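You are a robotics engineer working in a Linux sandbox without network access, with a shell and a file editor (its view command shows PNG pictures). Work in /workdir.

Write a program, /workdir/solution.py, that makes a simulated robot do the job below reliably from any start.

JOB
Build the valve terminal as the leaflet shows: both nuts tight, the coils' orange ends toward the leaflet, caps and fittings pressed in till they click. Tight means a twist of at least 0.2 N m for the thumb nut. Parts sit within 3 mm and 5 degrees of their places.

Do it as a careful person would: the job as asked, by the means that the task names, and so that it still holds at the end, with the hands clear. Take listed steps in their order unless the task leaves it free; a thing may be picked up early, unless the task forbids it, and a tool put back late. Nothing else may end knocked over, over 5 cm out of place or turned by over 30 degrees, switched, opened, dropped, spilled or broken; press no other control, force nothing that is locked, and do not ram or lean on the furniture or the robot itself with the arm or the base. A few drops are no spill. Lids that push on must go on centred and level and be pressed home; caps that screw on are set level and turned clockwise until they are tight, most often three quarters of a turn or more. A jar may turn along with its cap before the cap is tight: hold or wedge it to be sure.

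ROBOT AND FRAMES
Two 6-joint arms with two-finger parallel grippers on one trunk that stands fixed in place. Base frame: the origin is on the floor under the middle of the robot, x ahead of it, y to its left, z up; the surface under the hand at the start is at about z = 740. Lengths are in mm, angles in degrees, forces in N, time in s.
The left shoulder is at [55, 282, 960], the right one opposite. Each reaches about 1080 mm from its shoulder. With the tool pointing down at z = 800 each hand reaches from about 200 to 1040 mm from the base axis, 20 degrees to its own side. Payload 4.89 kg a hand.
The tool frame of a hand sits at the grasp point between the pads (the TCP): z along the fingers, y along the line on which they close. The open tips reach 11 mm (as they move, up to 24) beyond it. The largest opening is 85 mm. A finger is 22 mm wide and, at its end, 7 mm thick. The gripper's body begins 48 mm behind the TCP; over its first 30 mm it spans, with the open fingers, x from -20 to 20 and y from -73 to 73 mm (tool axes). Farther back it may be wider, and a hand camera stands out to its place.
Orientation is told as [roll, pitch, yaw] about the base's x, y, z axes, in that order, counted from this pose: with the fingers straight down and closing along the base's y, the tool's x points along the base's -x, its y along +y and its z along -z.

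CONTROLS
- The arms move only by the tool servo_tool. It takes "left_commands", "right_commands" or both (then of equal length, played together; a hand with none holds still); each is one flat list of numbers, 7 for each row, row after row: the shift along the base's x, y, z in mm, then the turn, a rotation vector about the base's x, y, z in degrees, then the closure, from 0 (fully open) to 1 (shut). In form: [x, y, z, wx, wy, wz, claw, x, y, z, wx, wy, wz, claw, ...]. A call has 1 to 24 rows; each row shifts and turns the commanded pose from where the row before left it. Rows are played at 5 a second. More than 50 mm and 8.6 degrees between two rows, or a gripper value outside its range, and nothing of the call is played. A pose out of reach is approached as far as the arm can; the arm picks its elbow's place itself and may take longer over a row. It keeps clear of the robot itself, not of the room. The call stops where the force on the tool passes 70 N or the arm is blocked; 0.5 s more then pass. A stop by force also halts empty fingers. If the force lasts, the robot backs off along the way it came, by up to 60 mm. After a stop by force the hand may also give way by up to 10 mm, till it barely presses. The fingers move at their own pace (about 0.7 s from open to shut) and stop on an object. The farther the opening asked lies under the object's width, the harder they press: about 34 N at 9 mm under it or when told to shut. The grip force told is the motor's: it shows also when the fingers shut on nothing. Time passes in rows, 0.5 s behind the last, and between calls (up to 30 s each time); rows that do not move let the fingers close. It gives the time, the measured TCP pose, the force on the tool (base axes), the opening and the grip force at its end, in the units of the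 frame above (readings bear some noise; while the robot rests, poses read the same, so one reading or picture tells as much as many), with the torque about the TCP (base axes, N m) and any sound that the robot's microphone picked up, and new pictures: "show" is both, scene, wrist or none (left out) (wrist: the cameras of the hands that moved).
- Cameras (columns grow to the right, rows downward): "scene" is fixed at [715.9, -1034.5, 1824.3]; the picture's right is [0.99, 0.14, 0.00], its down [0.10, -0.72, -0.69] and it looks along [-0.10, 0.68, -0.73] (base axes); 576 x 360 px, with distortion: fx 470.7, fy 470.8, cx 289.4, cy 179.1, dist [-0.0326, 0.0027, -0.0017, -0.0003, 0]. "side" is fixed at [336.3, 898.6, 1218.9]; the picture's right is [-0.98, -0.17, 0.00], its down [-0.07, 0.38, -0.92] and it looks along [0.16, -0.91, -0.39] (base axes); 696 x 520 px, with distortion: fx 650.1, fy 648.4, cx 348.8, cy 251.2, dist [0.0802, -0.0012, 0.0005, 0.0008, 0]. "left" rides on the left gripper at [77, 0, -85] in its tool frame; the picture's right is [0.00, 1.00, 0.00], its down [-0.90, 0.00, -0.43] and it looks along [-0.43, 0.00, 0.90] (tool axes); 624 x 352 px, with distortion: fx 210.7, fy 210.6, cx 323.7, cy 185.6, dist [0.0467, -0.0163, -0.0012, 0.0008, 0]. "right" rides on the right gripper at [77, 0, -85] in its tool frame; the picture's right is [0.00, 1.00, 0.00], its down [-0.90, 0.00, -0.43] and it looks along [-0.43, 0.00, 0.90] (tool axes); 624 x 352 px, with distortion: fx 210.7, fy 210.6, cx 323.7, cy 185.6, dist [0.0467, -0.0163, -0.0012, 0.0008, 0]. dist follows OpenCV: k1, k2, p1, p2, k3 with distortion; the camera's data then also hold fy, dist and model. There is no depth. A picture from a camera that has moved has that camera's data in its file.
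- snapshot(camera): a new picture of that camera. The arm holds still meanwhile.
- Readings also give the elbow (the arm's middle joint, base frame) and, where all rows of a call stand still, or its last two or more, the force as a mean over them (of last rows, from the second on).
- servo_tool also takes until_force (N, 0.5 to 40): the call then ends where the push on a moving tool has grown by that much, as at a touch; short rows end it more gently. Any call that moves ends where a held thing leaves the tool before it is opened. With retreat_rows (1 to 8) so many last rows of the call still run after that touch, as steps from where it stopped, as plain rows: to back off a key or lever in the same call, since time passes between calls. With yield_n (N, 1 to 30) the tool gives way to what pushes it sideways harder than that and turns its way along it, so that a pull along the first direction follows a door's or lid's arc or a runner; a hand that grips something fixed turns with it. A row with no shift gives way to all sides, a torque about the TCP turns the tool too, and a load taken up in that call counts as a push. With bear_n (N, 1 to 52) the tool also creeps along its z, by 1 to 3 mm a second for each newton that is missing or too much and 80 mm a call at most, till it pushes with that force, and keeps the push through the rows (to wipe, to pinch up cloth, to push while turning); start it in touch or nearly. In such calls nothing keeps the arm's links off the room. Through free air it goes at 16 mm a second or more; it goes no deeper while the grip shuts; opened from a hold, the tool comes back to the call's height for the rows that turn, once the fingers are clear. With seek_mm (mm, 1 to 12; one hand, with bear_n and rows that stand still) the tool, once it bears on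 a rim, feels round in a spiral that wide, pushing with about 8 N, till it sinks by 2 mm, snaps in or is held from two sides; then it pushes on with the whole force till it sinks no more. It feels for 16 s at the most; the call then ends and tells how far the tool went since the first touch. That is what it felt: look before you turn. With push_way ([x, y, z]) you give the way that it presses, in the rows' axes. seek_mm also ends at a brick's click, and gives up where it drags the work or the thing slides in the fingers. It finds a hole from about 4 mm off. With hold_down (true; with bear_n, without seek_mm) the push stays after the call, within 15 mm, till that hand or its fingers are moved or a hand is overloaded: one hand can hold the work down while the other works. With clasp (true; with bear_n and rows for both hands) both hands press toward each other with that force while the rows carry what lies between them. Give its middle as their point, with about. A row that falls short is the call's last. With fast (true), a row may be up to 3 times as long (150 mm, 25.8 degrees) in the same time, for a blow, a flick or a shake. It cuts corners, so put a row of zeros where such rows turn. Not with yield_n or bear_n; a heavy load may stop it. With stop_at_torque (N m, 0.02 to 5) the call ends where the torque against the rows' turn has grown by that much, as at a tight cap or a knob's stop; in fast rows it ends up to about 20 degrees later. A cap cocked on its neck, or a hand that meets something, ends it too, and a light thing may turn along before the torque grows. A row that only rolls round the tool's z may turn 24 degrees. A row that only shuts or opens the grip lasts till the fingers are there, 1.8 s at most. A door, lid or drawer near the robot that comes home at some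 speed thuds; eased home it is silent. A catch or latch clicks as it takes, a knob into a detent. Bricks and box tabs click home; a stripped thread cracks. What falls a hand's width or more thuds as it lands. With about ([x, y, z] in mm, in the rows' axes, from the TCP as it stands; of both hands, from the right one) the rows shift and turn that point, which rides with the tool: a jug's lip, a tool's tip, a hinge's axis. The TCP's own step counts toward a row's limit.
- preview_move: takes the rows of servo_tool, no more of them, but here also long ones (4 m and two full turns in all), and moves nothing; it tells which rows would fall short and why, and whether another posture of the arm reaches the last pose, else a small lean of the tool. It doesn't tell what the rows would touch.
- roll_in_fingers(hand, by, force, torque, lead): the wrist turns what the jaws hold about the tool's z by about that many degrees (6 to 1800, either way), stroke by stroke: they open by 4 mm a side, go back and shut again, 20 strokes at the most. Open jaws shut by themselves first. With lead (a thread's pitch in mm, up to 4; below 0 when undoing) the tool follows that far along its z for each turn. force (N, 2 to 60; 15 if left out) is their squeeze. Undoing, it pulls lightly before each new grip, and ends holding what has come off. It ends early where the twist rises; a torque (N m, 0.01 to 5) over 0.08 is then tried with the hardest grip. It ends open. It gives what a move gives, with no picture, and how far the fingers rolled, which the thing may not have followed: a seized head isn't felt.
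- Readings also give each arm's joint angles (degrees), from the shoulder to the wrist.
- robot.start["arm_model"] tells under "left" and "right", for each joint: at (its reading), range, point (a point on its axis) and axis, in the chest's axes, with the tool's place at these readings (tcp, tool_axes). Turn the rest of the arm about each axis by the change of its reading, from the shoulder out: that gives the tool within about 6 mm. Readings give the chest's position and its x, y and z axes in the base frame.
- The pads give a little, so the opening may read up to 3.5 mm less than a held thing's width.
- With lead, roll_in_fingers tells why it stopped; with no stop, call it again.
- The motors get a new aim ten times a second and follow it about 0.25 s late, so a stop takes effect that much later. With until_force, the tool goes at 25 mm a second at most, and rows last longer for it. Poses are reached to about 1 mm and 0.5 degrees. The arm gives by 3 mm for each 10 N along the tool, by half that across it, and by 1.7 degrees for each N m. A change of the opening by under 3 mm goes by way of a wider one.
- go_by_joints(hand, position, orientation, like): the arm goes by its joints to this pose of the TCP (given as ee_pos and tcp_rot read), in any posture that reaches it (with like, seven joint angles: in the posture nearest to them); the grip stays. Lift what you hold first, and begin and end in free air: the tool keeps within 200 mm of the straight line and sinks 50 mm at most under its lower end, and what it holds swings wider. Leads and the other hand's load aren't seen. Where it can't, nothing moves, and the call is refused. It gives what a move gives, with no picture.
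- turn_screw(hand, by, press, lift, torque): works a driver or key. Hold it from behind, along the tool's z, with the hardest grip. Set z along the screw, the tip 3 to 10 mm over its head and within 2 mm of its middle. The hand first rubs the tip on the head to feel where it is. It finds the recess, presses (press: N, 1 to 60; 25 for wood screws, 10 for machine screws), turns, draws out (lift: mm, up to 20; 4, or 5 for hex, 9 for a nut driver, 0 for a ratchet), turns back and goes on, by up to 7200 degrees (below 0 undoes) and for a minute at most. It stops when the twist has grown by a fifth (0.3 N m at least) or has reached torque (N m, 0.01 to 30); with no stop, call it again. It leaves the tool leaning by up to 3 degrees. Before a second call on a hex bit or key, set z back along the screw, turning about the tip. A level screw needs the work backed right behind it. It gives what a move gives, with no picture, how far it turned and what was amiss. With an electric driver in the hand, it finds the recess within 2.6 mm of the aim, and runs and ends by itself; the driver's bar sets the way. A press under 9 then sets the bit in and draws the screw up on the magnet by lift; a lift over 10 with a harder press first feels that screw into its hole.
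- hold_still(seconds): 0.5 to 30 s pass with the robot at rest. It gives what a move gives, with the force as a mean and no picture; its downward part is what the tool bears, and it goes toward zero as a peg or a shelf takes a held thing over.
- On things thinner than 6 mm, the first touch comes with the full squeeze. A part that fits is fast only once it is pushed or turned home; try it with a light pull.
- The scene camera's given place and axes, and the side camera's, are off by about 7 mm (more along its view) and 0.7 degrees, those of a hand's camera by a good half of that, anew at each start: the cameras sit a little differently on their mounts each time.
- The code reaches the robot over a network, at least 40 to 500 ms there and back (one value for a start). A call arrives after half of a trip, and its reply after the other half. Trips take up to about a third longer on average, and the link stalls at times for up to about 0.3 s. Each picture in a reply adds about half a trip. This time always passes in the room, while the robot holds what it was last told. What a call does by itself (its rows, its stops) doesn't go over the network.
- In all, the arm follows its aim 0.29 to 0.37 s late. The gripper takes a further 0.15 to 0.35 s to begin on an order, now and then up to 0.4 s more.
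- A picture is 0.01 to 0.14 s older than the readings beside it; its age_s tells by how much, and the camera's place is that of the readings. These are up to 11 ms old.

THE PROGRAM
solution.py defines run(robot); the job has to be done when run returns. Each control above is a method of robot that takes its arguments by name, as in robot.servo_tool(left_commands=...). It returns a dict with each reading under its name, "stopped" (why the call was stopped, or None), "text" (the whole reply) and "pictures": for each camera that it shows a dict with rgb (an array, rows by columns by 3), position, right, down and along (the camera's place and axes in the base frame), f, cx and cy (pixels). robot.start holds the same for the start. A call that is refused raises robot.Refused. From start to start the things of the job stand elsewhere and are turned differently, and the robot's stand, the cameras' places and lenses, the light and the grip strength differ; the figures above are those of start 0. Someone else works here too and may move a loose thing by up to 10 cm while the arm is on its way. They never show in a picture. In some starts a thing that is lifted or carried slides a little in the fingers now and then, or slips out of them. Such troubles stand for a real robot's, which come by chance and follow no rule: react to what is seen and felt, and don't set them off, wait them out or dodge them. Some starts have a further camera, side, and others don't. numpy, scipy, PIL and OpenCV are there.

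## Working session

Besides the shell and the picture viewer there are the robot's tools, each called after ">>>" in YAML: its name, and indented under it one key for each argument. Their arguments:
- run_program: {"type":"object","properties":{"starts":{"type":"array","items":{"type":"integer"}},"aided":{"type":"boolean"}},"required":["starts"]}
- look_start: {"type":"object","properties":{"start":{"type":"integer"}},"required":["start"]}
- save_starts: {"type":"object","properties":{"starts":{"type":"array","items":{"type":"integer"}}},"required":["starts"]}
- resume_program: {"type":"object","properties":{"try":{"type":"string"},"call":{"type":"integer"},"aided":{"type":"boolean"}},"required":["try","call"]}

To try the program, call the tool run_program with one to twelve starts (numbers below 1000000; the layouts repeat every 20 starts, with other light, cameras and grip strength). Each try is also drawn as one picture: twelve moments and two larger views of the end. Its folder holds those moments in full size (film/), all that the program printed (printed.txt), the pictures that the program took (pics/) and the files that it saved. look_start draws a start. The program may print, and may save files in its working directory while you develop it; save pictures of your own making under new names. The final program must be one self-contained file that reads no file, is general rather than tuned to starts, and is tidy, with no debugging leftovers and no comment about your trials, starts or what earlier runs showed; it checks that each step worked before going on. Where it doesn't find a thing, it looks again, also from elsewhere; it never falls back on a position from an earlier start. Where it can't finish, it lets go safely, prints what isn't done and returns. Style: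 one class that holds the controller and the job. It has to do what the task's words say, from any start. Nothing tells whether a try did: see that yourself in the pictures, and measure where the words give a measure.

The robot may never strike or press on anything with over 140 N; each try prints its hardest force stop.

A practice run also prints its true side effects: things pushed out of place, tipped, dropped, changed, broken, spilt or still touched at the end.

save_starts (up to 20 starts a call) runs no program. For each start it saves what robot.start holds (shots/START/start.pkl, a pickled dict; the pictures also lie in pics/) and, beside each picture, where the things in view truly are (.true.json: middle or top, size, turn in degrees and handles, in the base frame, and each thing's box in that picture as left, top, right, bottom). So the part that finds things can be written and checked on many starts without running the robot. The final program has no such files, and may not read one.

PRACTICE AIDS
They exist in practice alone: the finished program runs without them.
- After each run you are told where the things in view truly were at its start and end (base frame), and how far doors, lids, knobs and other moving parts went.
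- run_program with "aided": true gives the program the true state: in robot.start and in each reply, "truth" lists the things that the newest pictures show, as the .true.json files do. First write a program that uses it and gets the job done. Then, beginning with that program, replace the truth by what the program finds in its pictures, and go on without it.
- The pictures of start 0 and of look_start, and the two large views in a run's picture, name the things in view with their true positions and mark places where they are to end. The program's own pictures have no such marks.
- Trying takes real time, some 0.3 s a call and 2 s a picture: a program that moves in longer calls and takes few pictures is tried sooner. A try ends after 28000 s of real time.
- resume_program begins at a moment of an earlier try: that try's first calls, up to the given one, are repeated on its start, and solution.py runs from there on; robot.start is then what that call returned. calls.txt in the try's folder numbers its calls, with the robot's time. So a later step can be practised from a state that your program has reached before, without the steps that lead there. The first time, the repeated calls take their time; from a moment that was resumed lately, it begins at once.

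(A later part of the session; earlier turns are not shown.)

```bash
cd /workdir && cat src/e_*.py
```

```text
    # Finding things

    def things(self, skip=None):
        """Models and poses of all that stands in the work area."""
        placed = [(part.kind, part.pose) for part in self.parts if part is not skip and part.pose is not None]
        return [(MODELS[kind], pose) for kind, pose in [*self.fixtures.items(), *placed]]

    def screens(self, place, skip=None, within=110):
        """The things that may hide a part at this place."""
        return [(model, pose) for model, pose in self.things(skip) if np.ptp(model.corners[:, 2]) > 12 and
                norm((place - apply(pose, np.clip(apply(inv(pose), place), model.corners.min(0), model.corners.max(0))))[:2]) < within]

    def best_views(self, views, place, count=4, others=()):
        """The nearest views that show a place."""
        around = place + 9 * np.vstack([np.eye(3), -np.eye(3)[:2]])

        def worth(view):
            eye = view.pose[:3, 3]
            seen = shown(view, project(view, around))
            for other in others:
                met = cast(*other, eye, unit(around - eye)).min(1)
                seen &= met > norm(around - eye, axis=1) - 8
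            return seen.mean() ** 2 * (seen.mean() > 0.3) / norm(place - eye)
        ranked = sorted(((worth(view), index) for index, view in enumerate(views)), reverse=True)
        return [views[index] for value, index in ranked[:count] if value > 0]

    def evidence(self, views, paints, heights, ground):
        """For each paint and height, a map of how well the views agree that this paint is there."""
        xs, ys = self.deck[0, 3] + np.arange(-330, 430, 2.5), self.deck[1, 3] + np.arange(-560, 560, 2.5)
        maps = NS(xs=xs, ys=ys, heights=heights, paints={paint: [] for paint in paints})
        for height in heights:
            points = np.stack(np.broadcast_arrays(xs[:, None], ys, self.table + height), -1)
            total, sums = np.zeros(points.shape[:2]), {paint: np.zeros(points.shape[:2]) for paint in paints}
            under = ground[self.cells(points)] - self.table
            free = under < height + np.where(under < DECK - 2, 4, -5)
            for view in views:
                eye, pixels = view.pose[:3, 3], project(view, points)
                distance = norm(points - eye, axis=2)
                behind = eye[0] + (points[..., 0] - eye[0]) * (eye[2] - self.table) / (eye[2] - self.table - height)
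                seen = shown(view, pixels) & (distance < 520) & free & (behind > self.deck[0, 3] + TABLE_EDGE)
                if 'leaflet' in self.fixtures:
                    seen[seen] = cast(MODELS['leaflet'], self.fixtures['leaflet'], eye, unit(points[seen] - eye))[:, 0] > distance[seen]
                if seen.any():
                    colours, weight = sample(view.image, pixels)[seen][None], (250 / distance[seen]) ** 4
                    total[seen] += weight
                    for paint in paints:
                        sums[paint][seen] += weight * likeness(colours, PAINTS[paint])[0]
            for paint in paints:
                maps.paints[paint].append((sums[paint] / (total + 0.03)).astype(np.float32))
        return maps

    def key_paint(self, kind, solid):
        return 'dull brass' if kind == 'nut' else MODELS[kind].paints[solid]

    def seeds(self, maps, kind, solid, count):
        """Places (and turns, if it is long) where one solid of a thing may be."""
        _, low, high = MODELS[kind].solids[solid]
        length, width, _ = np.ptp(np.vstack([low, high]), axis=0) / 2.5
        found = []
        for yaw in np.arange(0, 180, 15 if length < 50 else 5) if length > 1.5 * width or length > 40 else [None]:
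            span = np.arange(-int(length * 0.6 + 6), int(length * 0.6 + 7))
            x, y = np.moveaxis(np.stack(np.meshgrid(span, span, indexing='ij'), -1) @ turn(0, 0, yaw or 0)[:2, :2], -1, 0)
            beyond = np.hypot(x, y) - width / 2 if kind in ROUND else np.maximum(abs(x) - length / 2, abs(y) - width / 2)
            inner, outer = beyond < -0.3, (beyond > 1) & (beyond < 4)
            kernel = (inner / inner.sum() - 0.6 * outer / outer.sum()).astype(np.float32)
            for height, layer in zip(maps.heights, maps.paints[self.key_paint(kind, solid)]):
                response = cv2.filter2D(layer, -1, kernel, borderType=cv2.BORDER_CONSTANT)
                for i, j in np.argwhere((response > 0.15) & (response >= cv2.dilate(response, np.ones((9, 9))))):
                    found.append((response[i, j], np.array([maps.xs[i], maps.ys[j], self.table + height]), yaw))
        kept = []
        for _, place, yaw in sorted(found, key=lambda seed: -seed[0]):
            if len(kept) < count and all(norm((place - other)[:2]) > 10 + length / 2 for other, _ in kept):
                kept.append((place, yaw))
        return kept

    def guesses(self, kind, solid, place, yaw):
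        """For each side that a thing can rest on, poses that put one of its solids at a place, at that height or on the table."""
        sets = []
        for rest in restings(kind):
            if yaw is None:
                yaws = [0] if kind in ROUND and abs(rest[2, 2]) > 0.5 else np.arange(0, 360, 20)
            else:
                yaws = yaw + np.arange(0, 360, 90)
            turns = [turn(0, 0, angle) @ rest for angle in yaws]
            poses = np.array([frame(place - rotation @ MODELS[kind].middles[solid], rotation) for rotation in turns])
            resting = poses.copy()
            resting[:, 2, 3] += self.table - lowest(kind, poses)
            sets.append(resting if kind in FURNITURE else np.concatenate([resting, poses[lowest(kind, poses) > self.table]]))
        return sets

    def climb(self, views, kind, pose, spread, rounds=4, count=90):
        """Improves a pose by trying random ones around it, nearer each round."""
        for index in range(rounds):
            steps = self.random.normal(size=(count, 6)) * spread * 0.7 ** index * self.random.random((count, 1))
            steps[0] = 0
            centre, poses = middle(kind, pose), np.tile(np.eye(4), (count, 1, 1))
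            poses[:, :3, :3] = Rotation.from_rotvec(steps[:, 3:], degrees=True).as_matrix() @ pose[:3, :3]
            poses[:, :3, 3] = centre + steps[:, :3] - poses[:, :3, :3] @ MODELS[kind].middles[0]
            poses[:, 2, 3] += np.maximum(self.table - lowest(kind, poses), 0)
            scores = resemblance(views, MODELS[kind], poses)
            pose = poses[scores.argmax()]
        return pose, scores.max()

    def settle(self, views, kind, pose, others, ground):
        """Fits a pose to the edges; a thing that rests level is set exactly level. Gives the pose and its merit."""
        model = MODELS[kind]
        if kind in FURNITURE:
            pose, share = fit(views, model, pose, [8, 8, 0.01, 0.001, 0.001, 4], others, (8, 5, 3, 2))
            return pose, merit(views, kind, pose, share, others)
        free, share = fit(views, model, pose, [4, 4, 3, 6, 6, 8], others)
        options = [(free, merit(views, kind, free, share, others), 1)]
        rest = max((rest[2] for rest in restings(kind)), key=lambda up: up @ free[2, :3])
        if kind in ROUND and abs(free[2, 2]) < 0.7:
            rest = unit(free[2, :3] * [1, 1, 0])
        if rest @ free[2, :3] > np.cos(np.radians(16)):
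            rotation = swing(free[:3, :3] @ rest, UP) @ free[:3, :3]
            level = frame(middle(kind, free) - rotation @ model.middles[0], rotation)
            above = lowest(kind, level) - self.table
            floors = [floor for floor in (0, TRAY_FLOOR) if abs(above - floor) < 3.5]
            for floor in floors or [above]:
                trial, share = fit(views, model, raised(level, floor - above), [3, 3, 0.02 if floors else 3, 0.02, 0.02, 5], others, (3, 2, 1.5))
                core = apply(trial, skin(kind) - 3 * unit(skin(kind) - model.middles[0]))
                even = floors and abs(ground[self.cells(core)] - self.table - floor).max() < 1
                options.append((trial, merit(views, kind, trial, share, others), 1.3 if even else 1.08))
        return max(options, key=lambda option: option[1] * option[2])[:2]

    def search(self, views, kind, starts, ground=None):
        """Refines guessed poses. Gives those at which the views show a thing of this kind, the likeliest first, with their merits."""
        model, found = MODELS[kind], []
        size = np.ptp(model.corners, axis=0).max()
        spread = np.r_[np.array([5, 5, 4]) * (1 + size / 250), [min(14, 900 / size)] * 3]
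        for sets in starts:
            place = apply(sets[0], model.corners.mean(0)[None])[:, 0].mean(0)
            others = self.screens(place)
            near = [view for view in views if view.pose[0, 3] > self.deck[0, 3]] if kind == 'leaflet' else self.best_views(views, place, 5, others)
            if not near:
                continue
            rough = []
            for poses in sets:
                scores = resemblance(near, model, poses)
                if scores.max() > 0.1:
                    rough.append(self.climb(near, kind, poses[scores.argmax()], spread * [1, 1, kind not in FURNITURE, 0, 0, 1]))
            best = max([score for _, score in rough], default=0)
            rough = [pose for pose, score in rough if score > max(0.2, 0.75 * best)]
            if kind not in FURNITURE:
                rough += [self.climb(near, kind, pose, spread * 0.8)[0] for pose in rough if self.plausible(kind, pose, ground, 12)]
            fitted = [self.settle(near, kind, pose, others, ground) for pose in rough if self.plausible(kind, pose, ground, 12)]
            if fitted and kind in WAISTS:
                pose, value = max(fitted, key=lambda item: item[1])
                fitted += [self.settle(near, kind, other, others, ground) for other in lookalikes(kind, pose)
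                           if value > LEAST_MERIT / 2 and self.plausible(kind, other, ground, 12)]
            for pose, value in fitted:
                if self.plausible(kind, pose, ground, 5):
                    found.append((read_dial(near, pose) if kind == 'gauge' else pose, value * self.odds(kind, pose, ground)))
        return sorted(found, key=lambda item: -item[1])

    def odds(self, kind, pose, ground):
        """How much a pose is to be believed beforehand: most if it is upright and not sunk into anything."""
        if ground is None:
            return 1
        points = apply(pose, skin(kind))
        under = np.minimum(ground[self.cells(points)], np.inf if 'valve' in kind else self.table + TRAY_FLOOR)
        sunk = np.percentile(under - points[:, 2], 96)
        return (1 if tilt(pose) < 1 else 0.9) * (0.6 if sunk > 3 and kind not in FITTINGS else 1)

    def plausible(self, kind, pose, ground, doubt):
        """Whether a part at this pose would rest on something and not be sunk into it."""
        if ground is None:
            return True
        points = apply(pose, skin(kind))
        if kind in FITTINGS and tilt(pose) < 15:
            points = np.vstack([points[points[:, 2] > pose[2, 3] + STEM], pose[:3, 3] + [0, 0, STEM]])
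            if abs(pose[2, 3] - self.table - TRAY_FLOOR / 2) < doubt:
                return np.percentile(points[:, 2] - ground[self.cells(points)], 25) > -doubt
        gaps = points[:, 2] - ground[self.cells(points)]
        return np.percentile(gaps, 25) > -doubt and gaps.min() < doubt + 2

    def starts(self, maps, kind, count):
        """Guessed poses: some for each seed in the maps, and for fittings one for each hole of the rack."""
        starts = [self.guesses(kind, solid, place, yaw) for solid in KEY_SOLIDS.get(kind, (0,)) for place, yaw in self.seeds(maps, kind, solid, count)]
        if kind in FITTINGS and 'rack' in self.fixtures:
            starts += [[(self.fixtures['rack'] @ frame((*at, RACK_TOP - STEM)))[None]] for at in RACK_HOLES]
        return starts

    def tumbles(self, views, kind, solid, place):
        """Guessed poses of a part that has one of its solids near a place and may lean any way."""
        model, near = MODELS[kind], self.best_views(views, place, 5, self.screens(place))
        if not near:
            return []
        poses = np.tile(np.eye(4), (1500, 1, 1))
        poses[:, :3, :3] = Rotation.from_quat(self.random.normal(size=(len(poses), 4))).as_matrix()
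        if kind == 'bar':
            poses[:, :3, 1:3] *= np.sign(poses[:, 2:3, 2:3])
        poses[:, :3, 3] = place + self.random.normal(size=(len(poses), 3)) * [3, 3, 6] - 5 * UP - poses[:, :3, :3] @ model.middles[solid]
        poses[:, 2, 3] += np.maximum(self.table - lowest(kind, poses), 0)
        scores = resemblance(near, model, poses)
        climbed = [self.climb(near, kind, poses[index], np.array([7, 7, 7, 22, 22, 22]), 6) for index in np.argsort(-scores)[:10] if scores[index] > 0.15]
        return [[pose[None] for pose, _ in sorted(climbed, key=lambda item: -item[1])[:4]]] if climbed else []

    def allot(self, loose, found):
        """Gives the loose parts the likeliest of the poses found that do not overlap."""
        for part in loose:
            part.pose, part.merit = None, 0
        for value, kind, pose in sorted(found, key=lambda item: -item[0] * 0.75 ** self.disputes(*item[1:])):
            free = [part for part in loose if part.kind == kind and part.pose is None]
            rivals = [part for part in self.parts if part.pose is not None and not (part.seated and kind in ON_TUBES and 'valve' in part.kind)]
            if free and value > LEAST_MERIT and not any(overlap(kind, pose, part.kind, part.pose) for part in rivals):
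                free[0].pose, free[0].merit = pose, value

    def find_parts(self, views, spare):
        """Gives each loose part a pose from these views, or none. So many spare seeds are tried for each kind."""
        loose = [part for part in self.parts if not part.seated]
        last = [(part.kind, part.pose) for part in loose if part.pose is not None]
        self.allot(loose, [])
        kinds, ground, found = sorted({part.kind for part in loose}), self.relief(self.things()), []
        paints = {self.key_paint(kind, solid) for kind in kinds for solid in KEY_SOLIDS.get(kind, (0,))}
        maps = self.evidence(views, paints, (7, 16, 27, 38, 48) + ((60, 72, 84) if len(loose) < len(self.parts) else ()), ground)
        for kind in kinds:
            starts = self.starts(maps, kind, sum(part.kind == kind for part in self.parts) + spare * (2 if kind == 'gauge' else 1))
            starts += [[pose[None]] for other, pose in last if other == kind]
            found += [(value, kind, pose) for pose, value in self.search(views, kind, starts, ground)]
        self.allot(loose, found)
        doubtful = [part for part in loose if self.in_doubt(part)]
        seeds = [(part.kind, 0, middle(part.kind, part.pose)) for part in doubtful if part.pose is not None]
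        for kind in sorted({part.kind for part in doubtful if part.merit < SURE_MERIT}):
            sure = [middle(kind, part.pose) for part in self.parts if part.kind == kind and (part.seated or not self.in_doubt(part))]
            seeds += [(kind, solid, place) for solid in KEY_SOLIDS.get(kind, (0,)) for place, _ in self.seeds(maps, kind, solid, len(sure) + spare)
                      if all(norm((place - other)[:2]) > 22 for other in sure)]
        self.allot(loose, [])
        for kind, solid, place in seeds:
            found += [(value, kind, pose) for pose, value in self.search(views, kind, self.tumbles(views, kind, solid, place), ground)]
        self.allot(loose, found)

    def in_doubt(self, part):
        """Whether a loose part is missing, poorly seen or not upright."""
        return part.merit < SURE_MERIT or tilt(part.pose) > 1

    def disputes(self, kind, pose):
        """How often a close look or the fingers have not found a part of this kind at this pose."""
        return sum(other == kind and norm(middle(kind, pose) - middle(kind, where)) < 4 and pose[:3, 2] @ where[:3, 2] > 0.9
                   for other, where in self.disputed)

    def find_furniture(self, views):
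        """Finds the leaflet, which stands behind the manifold, then the trays and the rack."""
        behind = [[np.array([self.deck @ frame((x, y + shift, -DECK), turn(0, 0, yaw))
                             for x in range(200, 310, 12) for shift in (-20, 0, 20) for yaw in (-6, 0, 6)])] for y in (-60, 0, 60)]
        last, maps = {kind: self.fixtures.pop(kind) for kind in FURNITURE if kind in self.fixtures}, None
        for kind in FURNITURE:
            if kind != 'leaflet' and maps is None:
                maps = self.evidence(views, [MODELS[name].paints[0] for name in FURNITURE[1:]], (10,), self.relief(self.things()))
            starts = behind if kind == 'leaflet' else self.starts(maps, kind, 4)
            found = self.search(views, kind, starts + ([[last[kind][None]]] if kind in last else []))
            if found or kind in last:
                self.fixtures[kind] = found[0][0] if found else last[kind]
```

```bash
cd /workdir && cat src/f_*.py src/g_*.py
```

```text
    # Planning

    def cells(self, points):
        """The cells of the height maps under points."""
        index = np.clip((points[..., :2] - MAP_CORNER) / CELL + 0.5, 0, np.array(MAP_SIZE) - 1).astype(int)
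        return index[..., 0], index[..., 1]

    def relief(self, things):
        """A map of the height of the table and of these things on it."""
        top = np.full(MAP_SIZE, self.table, np.float32)
        for model, pose in things:
            normals = model.normals @ pose[:3, :3].T
            offsets = model.offsets + normals @ pose[:3, 3] + 0.4 * (abs(normals[:, 2]) < 0.5)
            rise = np.where(abs(normals[:, 2]) < 1e-6, 1e-6, normals[:, 2])
            for (_, low, high), first, flat in zip(model.solids, model.first, model.flat):
                if not flat:
                    faces = slice(first, first + len(low) + 2)
                    rows, columns = (slice(index.min(), index.max() + 1) for index in self.cells(apply(pose, np.vstack([low, high]))))
                    heights = (offsets[faces] - (np.moveaxis(np.mgrid[rows, columns], 0, -1) * CELL + MAP_CORNER) @ normals[faces, :2].T) / rise[faces]
                    roof, floor = heights[..., rise[faces] > 0].min(-1), heights[..., rise[faces] < 0].max(-1)
                    top[rows, columns] = np.maximum(top[rows, columns], np.where(roof >= floor, roof, 0))
        return top

    def obstacles(self, things):
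        """Height maps grown by each of the margins, and one grown by the radius of the wrist."""
        top = self.relief(things)
        disc = lambda radius: cv2.getStructuringElement(cv2.MORPH_ELLIPSE, (2 * int(radius / CELL) + 1,) * 2)
        grown = [cv2.dilate(top + np.float32(1 + margin / 2 * (top > self.table + TRAY_FLOOR + 2)), disc(margin)) for margin in MARGINS]
        return NS(top=top, grown=np.stack(grown, -1), wide=cv2.dilate(top, np.ones((int(100 / CELL),) * 2)))

    def posture(self, hand, poses):
        """The arm at tool poses: its stretch from shoulder to wrist, its last and first joint angles and the middles of its wrist's housings."""
        axis, shoulder = poses[..., :3, 2], self.shoulder[hand]
        wrist = poses[..., :3, 3] - WRIST * axis - shoulder
        pan = np.arctan2(wrist[..., 1], wrist[..., 0]) + SIDE[hand] * np.arcsin(np.minimum(WRIST_OFFSET / norm(wrist[..., :2], axis=-1), 1))
        across = np.stack([-np.sin(pan), np.cos(pan), 0 * pan], -1)
        out = unit(np.cross(axis, across))
        arm = wrist - WRIST_LINK * out + SIDE[hand] * WRIST_OFFSET * across
        roll = np.arctan2(-(poses[..., :3, 1] * out).sum(-1), -(poses[..., :3, 0] * out).sum(-1))
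        housings = shoulder + np.stack([wrist, wrist - WRIST_LINK * out, arm], -2)
        return NS(stretch=norm(arm, axis=-1), roll=np.degrees(roll), pan=np.degrees(pan), housings=housings)

    def room(self, obstacles, poses, width):
        """How many of the margins the hand keeps at each pose."""
        points = apply(poses, hand_points(round(width)))
        return (points[..., 2:] > obstacles.grown[self.cells(points)]).all(1).sum(1)

    def costs(self, hand, obstacles, poses, width, rise):
        """How awkward each tool pose is, when it is come to from that much higher; endless where it cannot be taken."""
        lean = np.degrees(np.arccos(np.clip(-poses[:, 2, 2], -1, 1)))
        arm, above = self.posture(hand, poses), self.posture(hand, raised(poses, rise))
        stretch, fold = np.maximum(arm.stretch, above.stretch) / LONGEST, SHORTEST / np.minimum(arm.stretch, above.stretch)
        cost = (lean / 22) ** 2 + (arm.roll / 130) ** 4 + abs(arm.roll) / 400 + stretch ** 2 + 2 * stretch ** 30 + 2 * fold ** 8
        usable = (lean < 58) & (stretch < 1) & (fold < 1) & (abs(arm.roll) < 166)
        usable &= (norm((arm.housings - self.shoulder[OTHER[hand]])[..., :2], axis=2) > SHOULDER_ROOM).all(1)
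        usable &= (arm.housings[..., 2] - 62 > obstacles.wide[self.cells(arm.housings)]).all(1)
        cost[~usable] = np.inf
        if usable.any():
            cost[usable] += np.array(MARGIN_COSTS)[self.room(obstacles, poses[usable], width + 2 * LEAST_GAP)]
        return cost

    def plan(self, part, goals, pose=None, obstacles=None):
        """The cheapest way to take a part and bring it to one of the goal poses, or None."""
        obstacles = obstacles or self.obstacles(self.things(part))
        sources = likewise(part.kind, part.pose if pose is None else pose)
        askew = 5 * (1 - np.eye(len(sources), len(goals))) * (part.kind == 'gauge' and tilt(part.pose) < 5)
        best = None
        for grasp in grasps(part.kind):
            if best and grasp.cost + 1 >= best.cost:
                break
            picks, places = sources @ grasp.tool, goals @ grasp.tool
            if max(picks[:, 2, 2].min(), places[:, 2, 2].min()) > -0.53:
                continue
            for hand in HANDS:
                there = self.costs(hand, obstacles, places, grasp.width, KINDS[part.kind].lead + 10) + self.misgivings(places)
                if np.isfinite(there.min()):
                    here = self.costs(hand, obstacles, picks, grasp.width, LOOK_RISE) + self.misgivings(picks)
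                    costs = grasp.cost + here[:, None] + there + askew + 0.2 * (hand != self.busy)
                    source, goal = np.unravel_index(costs.argmin(), costs.shape)
                    if costs.min() < (best.cost if best else np.inf):
                        best = NS(cost=costs.min(), hand=hand, grasp=grasp, pick=picks[source], source=sources[source], goal=goals[goal], goals=goals)
        if best:
            kept = self.room(obstacles, best.pick[None], best.grasp.width + 2 * LEAST_GAP)[0]
            best.opening = best.grasp.width + 2 * (LEAST_GAP + min(MARGINS[kept - 1] / 2, 5))
        return best

    def misgivings(self, poses):
        """An extra cost for tool poses like those that have failed."""
        return sum(4 * np.exp(-(norm(poses[:, :2, 3] - tried[:2, 3], axis=1) / 15) ** 2) * (poses[:, :3, 1] @ tried[:3, 1]) ** 8 for tried in self.failed_poses)

    def spare_goals(self, part, rest):
        """Poses on free table before the manifold in which a part can be laid down, its top to one side, where the hands can lean in."""
        taken = (self.relief(self.things(part)) > self.table + 1).astype(np.uint8)
        free = cv2.distanceTransform(1 - taken, cv2.DIST_L2, 5) * CELL
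        spots = apply(self.deck, np.mgrid[-230:-90:10, -260:261:10, -DECK:1 - DECK].reshape(3, -1).T)
        needed = np.ptp(MODELS[part.kind].corners, axis=0).max() / 2 + 55
        spot = spots[np.argmax(np.minimum(free[self.cells(spots)], needed) - norm((spots[:, :2] - HANDY_SPOT) / [6, 14], axis=1))]
        turns = [turn(0, 0, yaw) @ rest for yaw in range(0, 360, 30)]
        poses = np.array([frame(spot - way @ MODELS[part.kind].middles[0], way) for way in turns if abs(way[0, 2]) < abs(way[1, 2]) + 0.01])
        poses[:, 2, 3] += self.table - lowest(part.kind, poses)
        return np.concatenate([likewise(part.kind, pose)[::12] for pose in poses]) if part.kind in ROUND else poses

    def route(self, hand, goal):
        """Corners of a way to a tool pose: a low arch that clears everything, with what the hand holds."""
        start, end = self.attitude(hand, self.tool(hand)), self.attitude(hand, goal)
        obstacles = self.obstacles(self.things())
        points = hand_points(round(max(self.width(hand), FULL_WIDTH * (1 - self.claw[hand]) if not self.load else 0)))
        if self.load and self.load.hand == hand:
            points = np.vstack([points, apply(self.load.grip, skin(self.load.part.kind))])
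        corners, front = [start, end], self.deck[0, 3] + 150
        if norm(end[:2] - start[:2]) > 160 or abs(end[5] - start[5]) > 60:
            corners[1:1] = [np.r_[front, corner[1:]] for corner in (start, end) if corner[0] > front + 30]
        legs = [np.linspace(first, second, int(norm(second[:2] - first[:2]) / 12 + norm(second[3:] - first[3:]) / 6) + 2)[1:]
                for first, second in zip(corners, corners[1:])]
        steps = np.vstack([start, *legs])
        swept = apply(np.array([self.pose_of(step) for step in steps]), points)
        needed = (obstacles.grown[self.cells(swept)] - swept[..., 2:] + steps[:, 2, None, None]).max(1) + 10
        needed = np.where(needed < np.maximum(needed[:, :1], max(start[2], end[2])) + 60, needed, 0).max(1)
        heights = np.maximum(steps[:, 2], maximum_filter1d(needed, 7))
        bends = [0]
        while bends[-1] < len(steps) - 1:
            ahead = heights[bends[-1]:]
            bends.append(len(steps) - 1 - np.argmax(((ahead[1:] - ahead[0]) / np.arange(1, len(ahead))).round(3)[::-1]))
        steps[:, 2] = np.interp(np.arange(len(steps)), bends, heights[bends])
        return [*steps[sorted({*bends, *np.cumsum([len(leg) for leg in legs])})], end]

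    # Surveying

    def spot_manifold(self, views):
        """Matches the pattern of the four gaskets. Gives how well it agrees and the manifold's rough pose."""
        xs, ys = np.arange(250, 1050, 2.0), np.arange(-700, 700, 2.0)
        plane = np.stack(np.broadcast_arrays(xs[:, None], ys, self.table + DECK), -1)
        best = (0, None)
        for view in views:
            grey = sample(view.image.mean(2), project(view, plane))
            for yaw in range(-24, 25, 4):
                x, y = np.moveaxis(np.moveaxis(np.mgrid[-46:47:2, -112:113:2], 0, -1) @ turn(0, 0, yaw)[:2, :2], -1, 0)
                pattern = cv2.GaussianBlur(1 - np.float32((abs(x) < 40) & (abs(y) < 90) & (abs(y % 50 - 25) < 13)), (0, 0), 1)
                _, score, _, (column, row) = cv2.minMaxLoc(cv2.matchTemplate(grey, pattern, cv2.TM_CCOEFF_NORMED))
                if score > best[0]:
                    best = score, frame(plane[row + 23, column + 56], turn(0, 0, yaw))
        return best

    def set_deck(self, pose):
        self.deck, self.table = pose, pose[2, 3] - DECK
        self.fixtures.update({'manifold': pose, 'posts': pose, 'surroundings': pose, 'cup tray': pose @ frame(CUP_TRAY)})

    def find_manifold(self):
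        score, pose = self.spot_manifold([self.look(hand) for hand in HANDS])
        for hand, x, y in (('left', 560, 120), ('right', 560, -200), ('left', 720, 200), ('right', 720, -320)):
            if score > 0.8:
                break
            self.park(OTHER[hand])
            self.set_opening(hand, 0)
            self.move(hand, frame((x, y, self.table + 300), DOWN), still=2, show=True)
            self.parked.discard(hand)
            score, pose = max((score, pose), self.spot_manifold([self.look(hand)]), key=lambda match: match[0])
        if score < 0.65:
            raise self.Trouble('the manifold is not to be seen')
        self.set_deck(pose)

    def calibrate(self, views):
        """Finds the manifold's pose and both cameras' mounts together, then their colour balance. Gives the share of edges met."""
        slack, drift = [30, 30, 6, 0.01, 0.01, 10] + [10, 10, 10, 2, 2, 2] * 2, np.zeros(18)
        for reach in (12, 9, 7, 5, 3, 2, 2, 1.5):
            rows = []
            for view in views:
                view.pose = view.wrist @ self.mount[view.hand]
                points, pull, miss, weight = edge_misses(view, MODELS['manifold'], self.deck, reach, [(MODELS['posts'], self.deck)])
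                mounts = [-levers(view.pose, points, pull) * (hand == view.hand) for hand in HANDS]
                rows.append((np.hstack([levers(self.deck, points, pull), *mounts]), miss, weight))
            step, _ = robust_step(*map(np.concatenate, zip(*rows)), reach / 5, slack, drift)
            drift += step
            self.set_deck(self.deck @ twist(step[:6]))
            self.mount = {hand: self.mount[hand] @ twist(part) for hand, part in zip(HANDS, step[6:].reshape(2, 6))}
        for hand in HANDS:
            pixels = np.vstack([view.rgb[view.open > 0][::7] for view in views if view.hand == hand]).astype(float)
            bluish = np.log((pixels[:, 2] + 4) / (pixels[:, 0] + 4))
            self.balance[hand] = np.float32(TABLE_COLOUR / np.median(pixels[(bluish > 0.04) & (bluish < 0.7) & (pixels[:, 1] > 50)], 0))
        for view in views:
            self.develop(view)
        return min(fit([view for view in views if view.hand == hand][:4], MODELS['manifold'], self.deck, [0.01] * 6,
                       [(MODELS['posts'], self.deck)], (1.5,))[1] for hand in HANDS)

    def sweep(self, jitter):
        """Views of the manifold from all round and of the whole bench, by both hands."""
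        views = []
        for hand in sorted(HANDS, key=lambda hand: hand != self.busy):
            side, shift = SIDE[hand], self.random.uniform(-jitter, jitter, 3) * [1, 1, 0]
            for yaw, lean in ((0, 22), (80, 15), (125, 0), (-90, -20)):
                views.append(self.look_at(hand, self.deck[:3, 3] + shift, yaw * side, (0, lean), 220))
            for x, y, lean in ((60, 120, 0), (190, 290, -12), (190, 410, -12), (10, 390, 0), (-175, 370, 0), (-175, 125, 0)):
                rotation = turn(0, lean, 0) @ DOWN
                views.append(self.look_from(hand, frame(self.deck[:3, 3] + shift + [x, y * side, 235] - rotation @ LENS, rotation)))
        return views

    def circle(self, place):
        """Views of one place from three sides."""
        hand = min(HANDS, key=lambda hand: norm(place - self.shoulder[hand]))
        yaws = (0, 60, -60) if place[0] > self.deck[0, 3] + 150 else (0, 100, -100)
        return [self.look_at(hand, np.r_[place[:2], self.table + 15], yaw, (0, 0), 230) for yaw in yaws]

    def survey(self):
        """Finds the furniture and all loose parts anew; where one is missing or in doubt, looks again from elsewhere."""
        views = [] if self.focus is None else self.circle(self.focus)
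        loose = [part for part in self.parts if not part.seated]
        for jitter, spare in ((0, 5), (50, 10), (70, 15)):
            views += self.sweep(jitter)
            self.calibrated = self.calibrated or self.calibrate(views) > 0.5
            if self.calibrated:
                self.find_furniture(views)
                self.find_parts(views, spare)
                doubtful = [part for part in loose if part.pose is not None and self.in_doubt(part)]
                for part in doubtful:
                    views += self.circle(middle(part.kind, part.pose))
                if doubtful:
                    self.find_parts(views, spare)
                if all(part.merit > FAIR_MERIT for part in loose):
                    break
        if not self.calibrated:
            raise self.Trouble('the cameras cannot be calibrated on the manifold')
        self.focus = None

    def dispute(self, part, why):
        """Notes that a part is not as it was believed to be."""
        self.disputed.append((part.kind, part.pose))
        self.focus, part.seated = middle(part.kind, part.pose), False
        raise self.Trouble(f'the {part.kind} {why}')

    def confirm(self, view, part):
        """Checks in a close view, if that shows the place, that a part lies where it is believed to, and refines its pose."""
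        others = self.screens(part.pose[:3, 3], part)
        if self.best_views([view], middle(part.kind, part.pose), others=others):
            resting = abs(part.pose[2, :3]).max() > 0.9999 or abs(part.pose[2, 2]) < 0.01
            slack = [3, 3, 0.05, 0.05, 0.05, 4] if resting else [1.5, 1.5, 0.3, 1, 1, 2]
            pose, share = fit([view], MODELS[part.kind], part.pose, slack, others, (6, 4, 3, 2, 1.5))
            value = merit([view], part.kind, pose, share, others)
            self.note('confirm', part.kind, round(value, 2), round(share, 2), (pose - part.pose)[:3, 3].round(1))
            if value < 0.3 and share < 0.45 and not self.disputes(part.kind, part.pose):
                self.dispute(part, 'is not where it was')
            part.pose = pose
            self.check_way_up([view], part, value, others)

    def check_way_up(self, views, part, value, others):
        """Makes sure that a part, seen with this merit, would not fit the views far better if it were turned over."""
        if part.kind in MARKS:
            pose, share = fit(views, MODELS[part.kind], lookalikes(part.kind, part.pose)[0], [1, 1, 1, 0.05, 0.05, 1], others, (2, 1.5))
            if merit(views, part.kind, pose, share, others) > max(1.5 * value, FAIR_MERIT):
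                self.dispute(part, 'is the other way up')

    def note(self, *items):
        pass
```

```bash
cd /workdir && sed -n 1,240p src/h_*.py
```

```text
    # Handling

    def aim(self, part, plan):
        """Goes over a part and looks at it and its neighbours once more. Gives the plan, made to fit what is seen, or None."""
        for _ in range(3):
            self.set_opening(plan.hand, plan.opening)
            self.travel(plan.hand, raised(plan.pick, LOOK_RISE), still=2, show=True)
            view, place = self.look(plan.hand), middle(part.kind, part.pose)
            for other in self.parts:
                if other.pose is not None and not other.seated and norm(middle(other.kind, other.pose) - place) < 70:
                    self.confirm(view, other)
            sources = likewise(part.kind, part.pose)
            plan.source = sources[np.argmax((sources[:, :3, :3] * plan.source[:3, :3]).sum((1, 2)))]
            plan.pick = plan.source @ plan.grasp.tool
            if self.room(self.obstacles(self.things(part)), plan.pick[None], plan.opening)[0] > 0:
                return plan
            plan = self.plan(part, plan.goals)
            if not plan:
                break

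    def take(self, part, plan):
        """Picks up the part that the hand stands over."""
        hand, pick, self.focus = plan.hand, plan.pick, middle(part.kind, part.pose)
        top = apply(plan.source, np.vstack(MODELS[part.kind].solids[0][1:]))[:, 2].max()
        entry = raised(pick, np.clip(top + 6 - apply(pick, hand_points(round(plan.opening)))[:, 2].min(), 15, 45))
        for pose in (entry, pick):
            if not self.lower(hand, pose):
                self.trim(hand, pose, 0.8)
            elif self.tool(hand)[2, 3] > pick[2, 3] + 2:
                self.failed_poses.append(pick)
                self.dispute(part, 'could not be reached: the fingers met something')
        grip = inv(plan.grasp.tool)
        grip[[0, 2], 3] += (apply(inv(self.tool(hand)), middle(part.kind, plan.source)) - middle(part.kind, grip))[[0, 2]]
        self.open_to(hand, 0)
        self.note('gripped', part.kind, self.width(hand), round(plan.grasp.width, 1))
        if -4.5 < self.width(hand) - plan.grasp.width < 2.5:
            self.load, pose, part.pose = NS(hand=hand, part=part, grip=grip, width=self.width(hand)), part.pose, None
            stuck_on = self.rim_under(part.kind, pose)
            if (not stuck_on or self.pull_off(stuck_on)) and not self.ease_out():
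                return
            self.load, part.pose = None, pose
        self.failed_poses.append(pick)
        self.open_to(hand, plan.opening)
        self.dispute(part, 'could not be taken')

    def ease_out(self):
        """Lifts the gripped part, with a step aside from whatever stands close by or overhangs it. Gives why that was stopped, or None."""
        load, grown = self.load, self.obstacles(self.things()).grown[..., :3]
        tool = self.tool(load.hand)
        points = apply(raised(tool, 16), np.vstack([hand_points(round(load.width)), apply(load.grip, skin(load.part.kind))]))
        shifts = [turn(0, 0, bearing)[:, 0] * distance for distance in (0, 3, 6, 9) for bearing in range(0, 360, 30)]
        shift = max(shifts, key=lambda shift: (points[:, 2:] > grown[self.cells(points + shift)]).all(0).sum())
        self.note('ease', shift.round(1))
        corners = [self.attitude(load.hand, frame(offset) @ tool) for offset in (6 * UP, shift + 14 * UP, shift + 22 * UP)]
        return self.follow(load.hand, corners, step=5, still=0, until_force=20)

    def rim_under(self, kind, pose):
        """The tray whose rim runs through the foot of a part, which may then be wedged on it; or None."""
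        for name in set(TRAYS) & set(self.fixtures):
            ring = (MODELS[name].corners.max(0) - [1.5, 1.5, 0]) * np.array([[1, 1, 1], [-1, 1, 1], [-1, -1, 1], [1, -1, 1]])
            rim = np.linspace(ring, np.roll(ring, 1, 0), 200).reshape(-1, 1, 3) - np.outer((0.4, 1.5, 2.6), UP)
            if within(kind, apply(inv(pose) @ self.fixtures[name], rim), -1).any():
                return name

    def tray_hold(self, name, hand):
        """The pose at which a hand's shut tips best hold a tray down against the other hand's pull, or None."""
        other = OTHER[hand]
        pose, half, pulling = self.fixtures[name], MODELS[name].corners.max(0)[:2], self.tool(other)
        pulled = apply(inv(pose), pulling[:3, 3])[:2]
        poses, leverage = [], []
        for spot in product(*[np.linspace(20 - limit, limit - 20, int(limit / 7)) for limit in half]):
            place = apply(pose, (*spot, TRAY_FLOOR))
            away = (place - pulling[:3, 3]) * [1, 1, 0]
            for lean, yaw in product((20, 35), range(0, 360, 45)) if 50 < norm(away) < 170 else ():
                rotation = turn(*lean * unit(np.cross(UP, away))) @ turn(0, 0, yaw) @ DOWN
                poses.append(frame(place - rotation[:, 2] * tip_reach(0) + [0, 0, 12], rotation))
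                leverage.append(np.r_[(half - pulled) / (half - spot), (half + pulled) / (half + spot)].max())
        costs = 6 * np.array(leverage) + self.costs(hand, self.obstacles(self.things()), np.array(poses), -2 * LEAST_GAP, 60)
        taken = KDTree(np.vstack([apply(raised(pulling, rise), hand_points(round(self.width(other)))) for rise in (0, 25)]))
        for index in np.argsort(costs)[:np.isfinite(costs).sum()]:
            wrists = self.posture(hand, poses[index]).housings[:, None] - self.posture(other, pulling).housings
            if norm(wrists, axis=2).min() > 190 and taken.query(apply(poses[index], hand_points(0)), distance_upper_bound=45)[0].min() > 40:
                return poses[index]

    def pull_off(self, name):
        """Eases the gripped part off a tray's rim by a light, steady pull while the other hand holds the tray down."""
        hand, helper = self.load.hand, OTHER[self.load.hand]
        pose = self.tray_hold(name, helper)
        self.note('hold', name, helper, pose is not None and self.attitude(helper, pose).round())
        start, pull, holding = self.tool(hand)[2, 3], 0, False
        if pose is not None:
            self.set_opening(helper, 0)
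            self.parked.discard(helper)
            holding = not self.follow(helper, self.route(helper, raised(pose, 40))) and self.lower(helper, raised(pose, -18), force=4)
        try:
            for _ in range(40):
                if holding and self.reply[helper + '_force'][2] < 1.5 * STEADY_PULL:
                    self.press(helper, 2.5 * STEADY_PULL, hold_down=True)
                self.servo(hand, [[0, 0, np.clip((STEADY_PULL - pull) / 4, 0, 2), 0, 0, 0]] + [[0] * 6] * 3)
                if -self.reply[hand + '_force'][2] > STEADY_PULL / 2:
                    self.reply = self.robot.hold_still(seconds=15)
                pull = -self.reply[hand + '_force'][2]
                self.note('pull', pull, self.tool(hand)[2, 3] - start)
                if pull < 3 and self.tool(hand)[2, 3] > start + TRAY_RIM:
                    return True
            return False
        finally:
            if pose is not None:
                self.lift(helper, 60)
                self.park(helper)

    def check_grip(self, disturbed):
        """Sees where the held part sits in the fingers; it may have sunk or swung between the pads, above all if it was disturbed."""
        load = self.load
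        view, kind = self.look(load.hand), load.part.kind
        model, pose = MODELS[kind], view.tool @ load.grip
        axes = frame(middle(kind, pose), view.tool[:3, :3])
        sinking = np.outer(np.arange(2, 14, 1.5), np.r_[-view.tool[2, :3] * [1, 0, 1], 0, 0, 0])
        swinging = self.random.normal(size=(400, 6)) * [4, 0, 4, 0, 9, 0] * self.random.random((400, 1))
        options = []
        for steps, slack, weight in (([], [0.7, 0.2, 0.15, 0.05, 0.3, 0.1], 1), (sinking, [0.15, 0.2, 2, 0.05, 0.5, 0.1], 0.87),
                                     (swinging, [3, 0.2, 3, 0.05, 6, 0.1], 0.88 if disturbed else 0.74)):
            trials = np.array([axes @ twist(step) @ inv(axes) @ pose for step in [np.zeros(6), *steps]])
            for index in {0, *np.argsort(-resemblance([view], model, trials))[:4]}:
                fitted, share = fit([view], model, trials[index], slack, axes=axes)
                options.append((weight * (merit([view], kind, fitted, share) + 0.1), fitted))
        value, fitted = max(options, key=lambda option: option[0])
        self.note('in hand', kind, round(options[0][0], 2), round(value, 2), (inv(axes) @ fitted @ inv(pose) @ axes)[:3, 3].round(1), rotvec((inv(axes) @ fitted @ inv(pose) @ axes)[:3, :3])[1].round(1))
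        load.grip = inv(view.tool) @ (read_dial([view], fitted) if kind == 'gauge' else fitted)

    def hover(self, goal, goals, height, disturbed=False):
        """Brings the held part over its goal, by what a look at it shows. Gives the goal, which may be another of the same worth."""
        load = self.load
        first = raised(goal, height + 5) @ inv(load.grip)
        self.travel(load.hand, first, step=30, still=2, show=True)
        self.check_grip(disturbed)
        costs = self.costs(load.hand, self.obstacles(self.things()), np.concatenate([goal[None], goals]) @ inv(load.grip), load.width, height)
        if not np.isfinite(costs.min()):
            raise self.Trouble(f'there is no room to set the {load.part.kind} down as it is now held')
        if not np.isfinite(costs[0]):
            goal = goals[costs.argmin() - 1]
        second = raised(goal, height + 5) @ inv(load.grip)
        if norm(rotvec(first[:3, :3].T @ second[:3, :3])) > 6:
            self.travel(load.hand, second, step=30)
        self.trim(load.hand, raised(second, -5))
        return goal

    def let_go(self):
        """Opens the fingers and rises. The part is then believed to be where it was held. Gives a view of it."""
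        load, self.load = self.load, None
        load.part.pose = self.tool(load.hand) @ load.grip
        self.open_to(load.hand, load.width + 2 * LEAST_GAP + 2)
        self.lift(load.hand, 20, step=7, still=0)
        self.lift(load.hand, 40, step=20, still=2, show=True)
        return self.look(load.hand)

    def offset(self, goal):
        """How far the held part still is beside its goal, and how far above it."""
        shift = (self.tool(self.load.hand) @ self.load.grip - goal)[:3, 3]
        return norm(shift[:2]), shift[2]

    def press(self, hand, force, **options):
        """Pushes straight down with a force, then eases off."""
        self.servo(hand, [[0] * 6] * 4, bear_n=force, push_way=[0, 0, -1], **options)

    def thread(self, goal, attempt):
        """Lowers the held part onto its goal; where it is caught on the way, feels for the hole. Gives whether it got there."""
        load, self.heard = self.load, ''
        hand, kind, spec = load.hand, load.part.kind, KINDS[load.part.kind]
        home = lambda: self.offset(goal)[0] < 4.5 and (self.offset(goal)[1] < 1.8 or spec.clicks and 'snap' in self.heard)
        sideways = unit(np.cross(self.tool(hand)[:3, 1], UP))
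        for shift in (0, 1.5, -1.5, 3, -3, 0) if kind in FITTINGS else [(0, 0, 1.5, -1.5)[attempt]]:
            pose = frame(shift * sideways) @ goal @ inv(load.grip)
            if norm((self.tool(hand) - pose)[:2, 3]) > 0.6:
                self.lift(hand, spec.lead - self.offset(goal)[1], step=6, still=0)
                self.trim(hand, raised(pose, spec.lead))
            self.lower(hand, raised(pose, -3), force=4, step=2.5)
            self.note('lowered', kind, round(self.offset(goal)[1], 1), self.heard)
            if self.offset(goal)[1] < STEM - 4:
                break
        for _ in range(4):
            beside, above = self.offset(goal)
            if home() or beside > 4.5:
                break
            self.press(hand, 16 if spec.clicks else 10, seek_mm=2.5 + attempt / 2)
            self.note('sought', kind, np.round(self.offset(goal), 1), self.heard)
            if self.offset(goal)[1] > above - 2:
                break
        return home() or not spec.clicks and max(self.offset(goal)) < 4.5

    def insert(self, plan):
        """Puts the held part on its seat, aiming anew as often as it misses, and presses it in if it is to click."""
        hand, part, spec, goal = self.load.hand, self.load.part, KINDS[self.load.part.kind], plan.goal
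        resting = NUT_TRAVEL if part.kind == 'nut' else 0
        for attempt in range(4):
            goal = self.hover(goal, plan.goals, spec.lead, attempt > 0)
            self.focus = goal[:3, 3]
            if self.thread(raised(goal, resting), attempt):
                break
            self.lift(hand, spec.lead + 5 - self.offset(goal)[1], step=6)
        else:
            raise self.Trouble(f'the {part.kind} does not go onto its seat')
        if spec.clicks and 'snap' not in self.heard:
            self.press(hand, 25)
            self.note('pressed', part.kind, round(self.offset(goal)[1], 1), self.heard)
        view = self.let_go()
        part.pose = raised(goal, resting)
        if not self.seen_home([view], part) or spec.clicks and 'snap' not in self.heard:
            self.push_home(part)

    def inspect(self, views, part):
        """Looks for a part at its seat. Gives the merit, and how far above the seat and how far turned it is seen."""
        others = self.screens(part.pose[:3, 3], part)
        pose, share = fit(views, MODELS[part.kind], part.pose, [0.3, 0.3, 4, 0.1, 0.1, 6], others)
        found = merit(views, part.kind, pose, share, others), pose[2, 3] - part.pose[2, 3], wrap(heading(pose) - heading(part.pose))
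        self.note('inspect', part.kind, np.round(found, 2))
        self.check_way_up(views, part, found[0], others)
        return found

    def seen_home(self, views, part):
        value, rise, _ = self.inspect(views, part)
        return value > 0.3 and abs(rise) < 2

    def come_over(self, part, poses, opening):
        """Brings the better hand, open so far, over the best of these tool poses at a part. Gives the hand and the pose, or None."""
        obstacles = self.obstacles(self.things(part))
        costs = np.array([self.costs(hand, obstacles, poses, opening - 2 * LEAST_GAP, 30) - 0.5 * (hand == self.busy) for hand in HANDS])
        if np.isfinite(costs.min()):
            index, which = np.unravel_index(costs.argmin(), costs.shape)
            self.set_opening(HANDS[index], opening)
            self.travel(HANDS[index], raised(poses[which], 22))
            self.trim(HANDS[index], raised(poses[which], 22), 0.7)
            return HANDS[index], poses[which]

    def push_home(self, part):
        """Pushes on top of a part with the finger tips, where they can get at it, and feels whether it is then at its seat's height."""
        spec = KINDS[part.kind]
        tips = frame((0, 0, spec.top + tip_reach(spec.straddle)), DOWN)
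        chosen = self.come_over(part, likewise('nut', part.pose) @ tips, spec.straddle)
```

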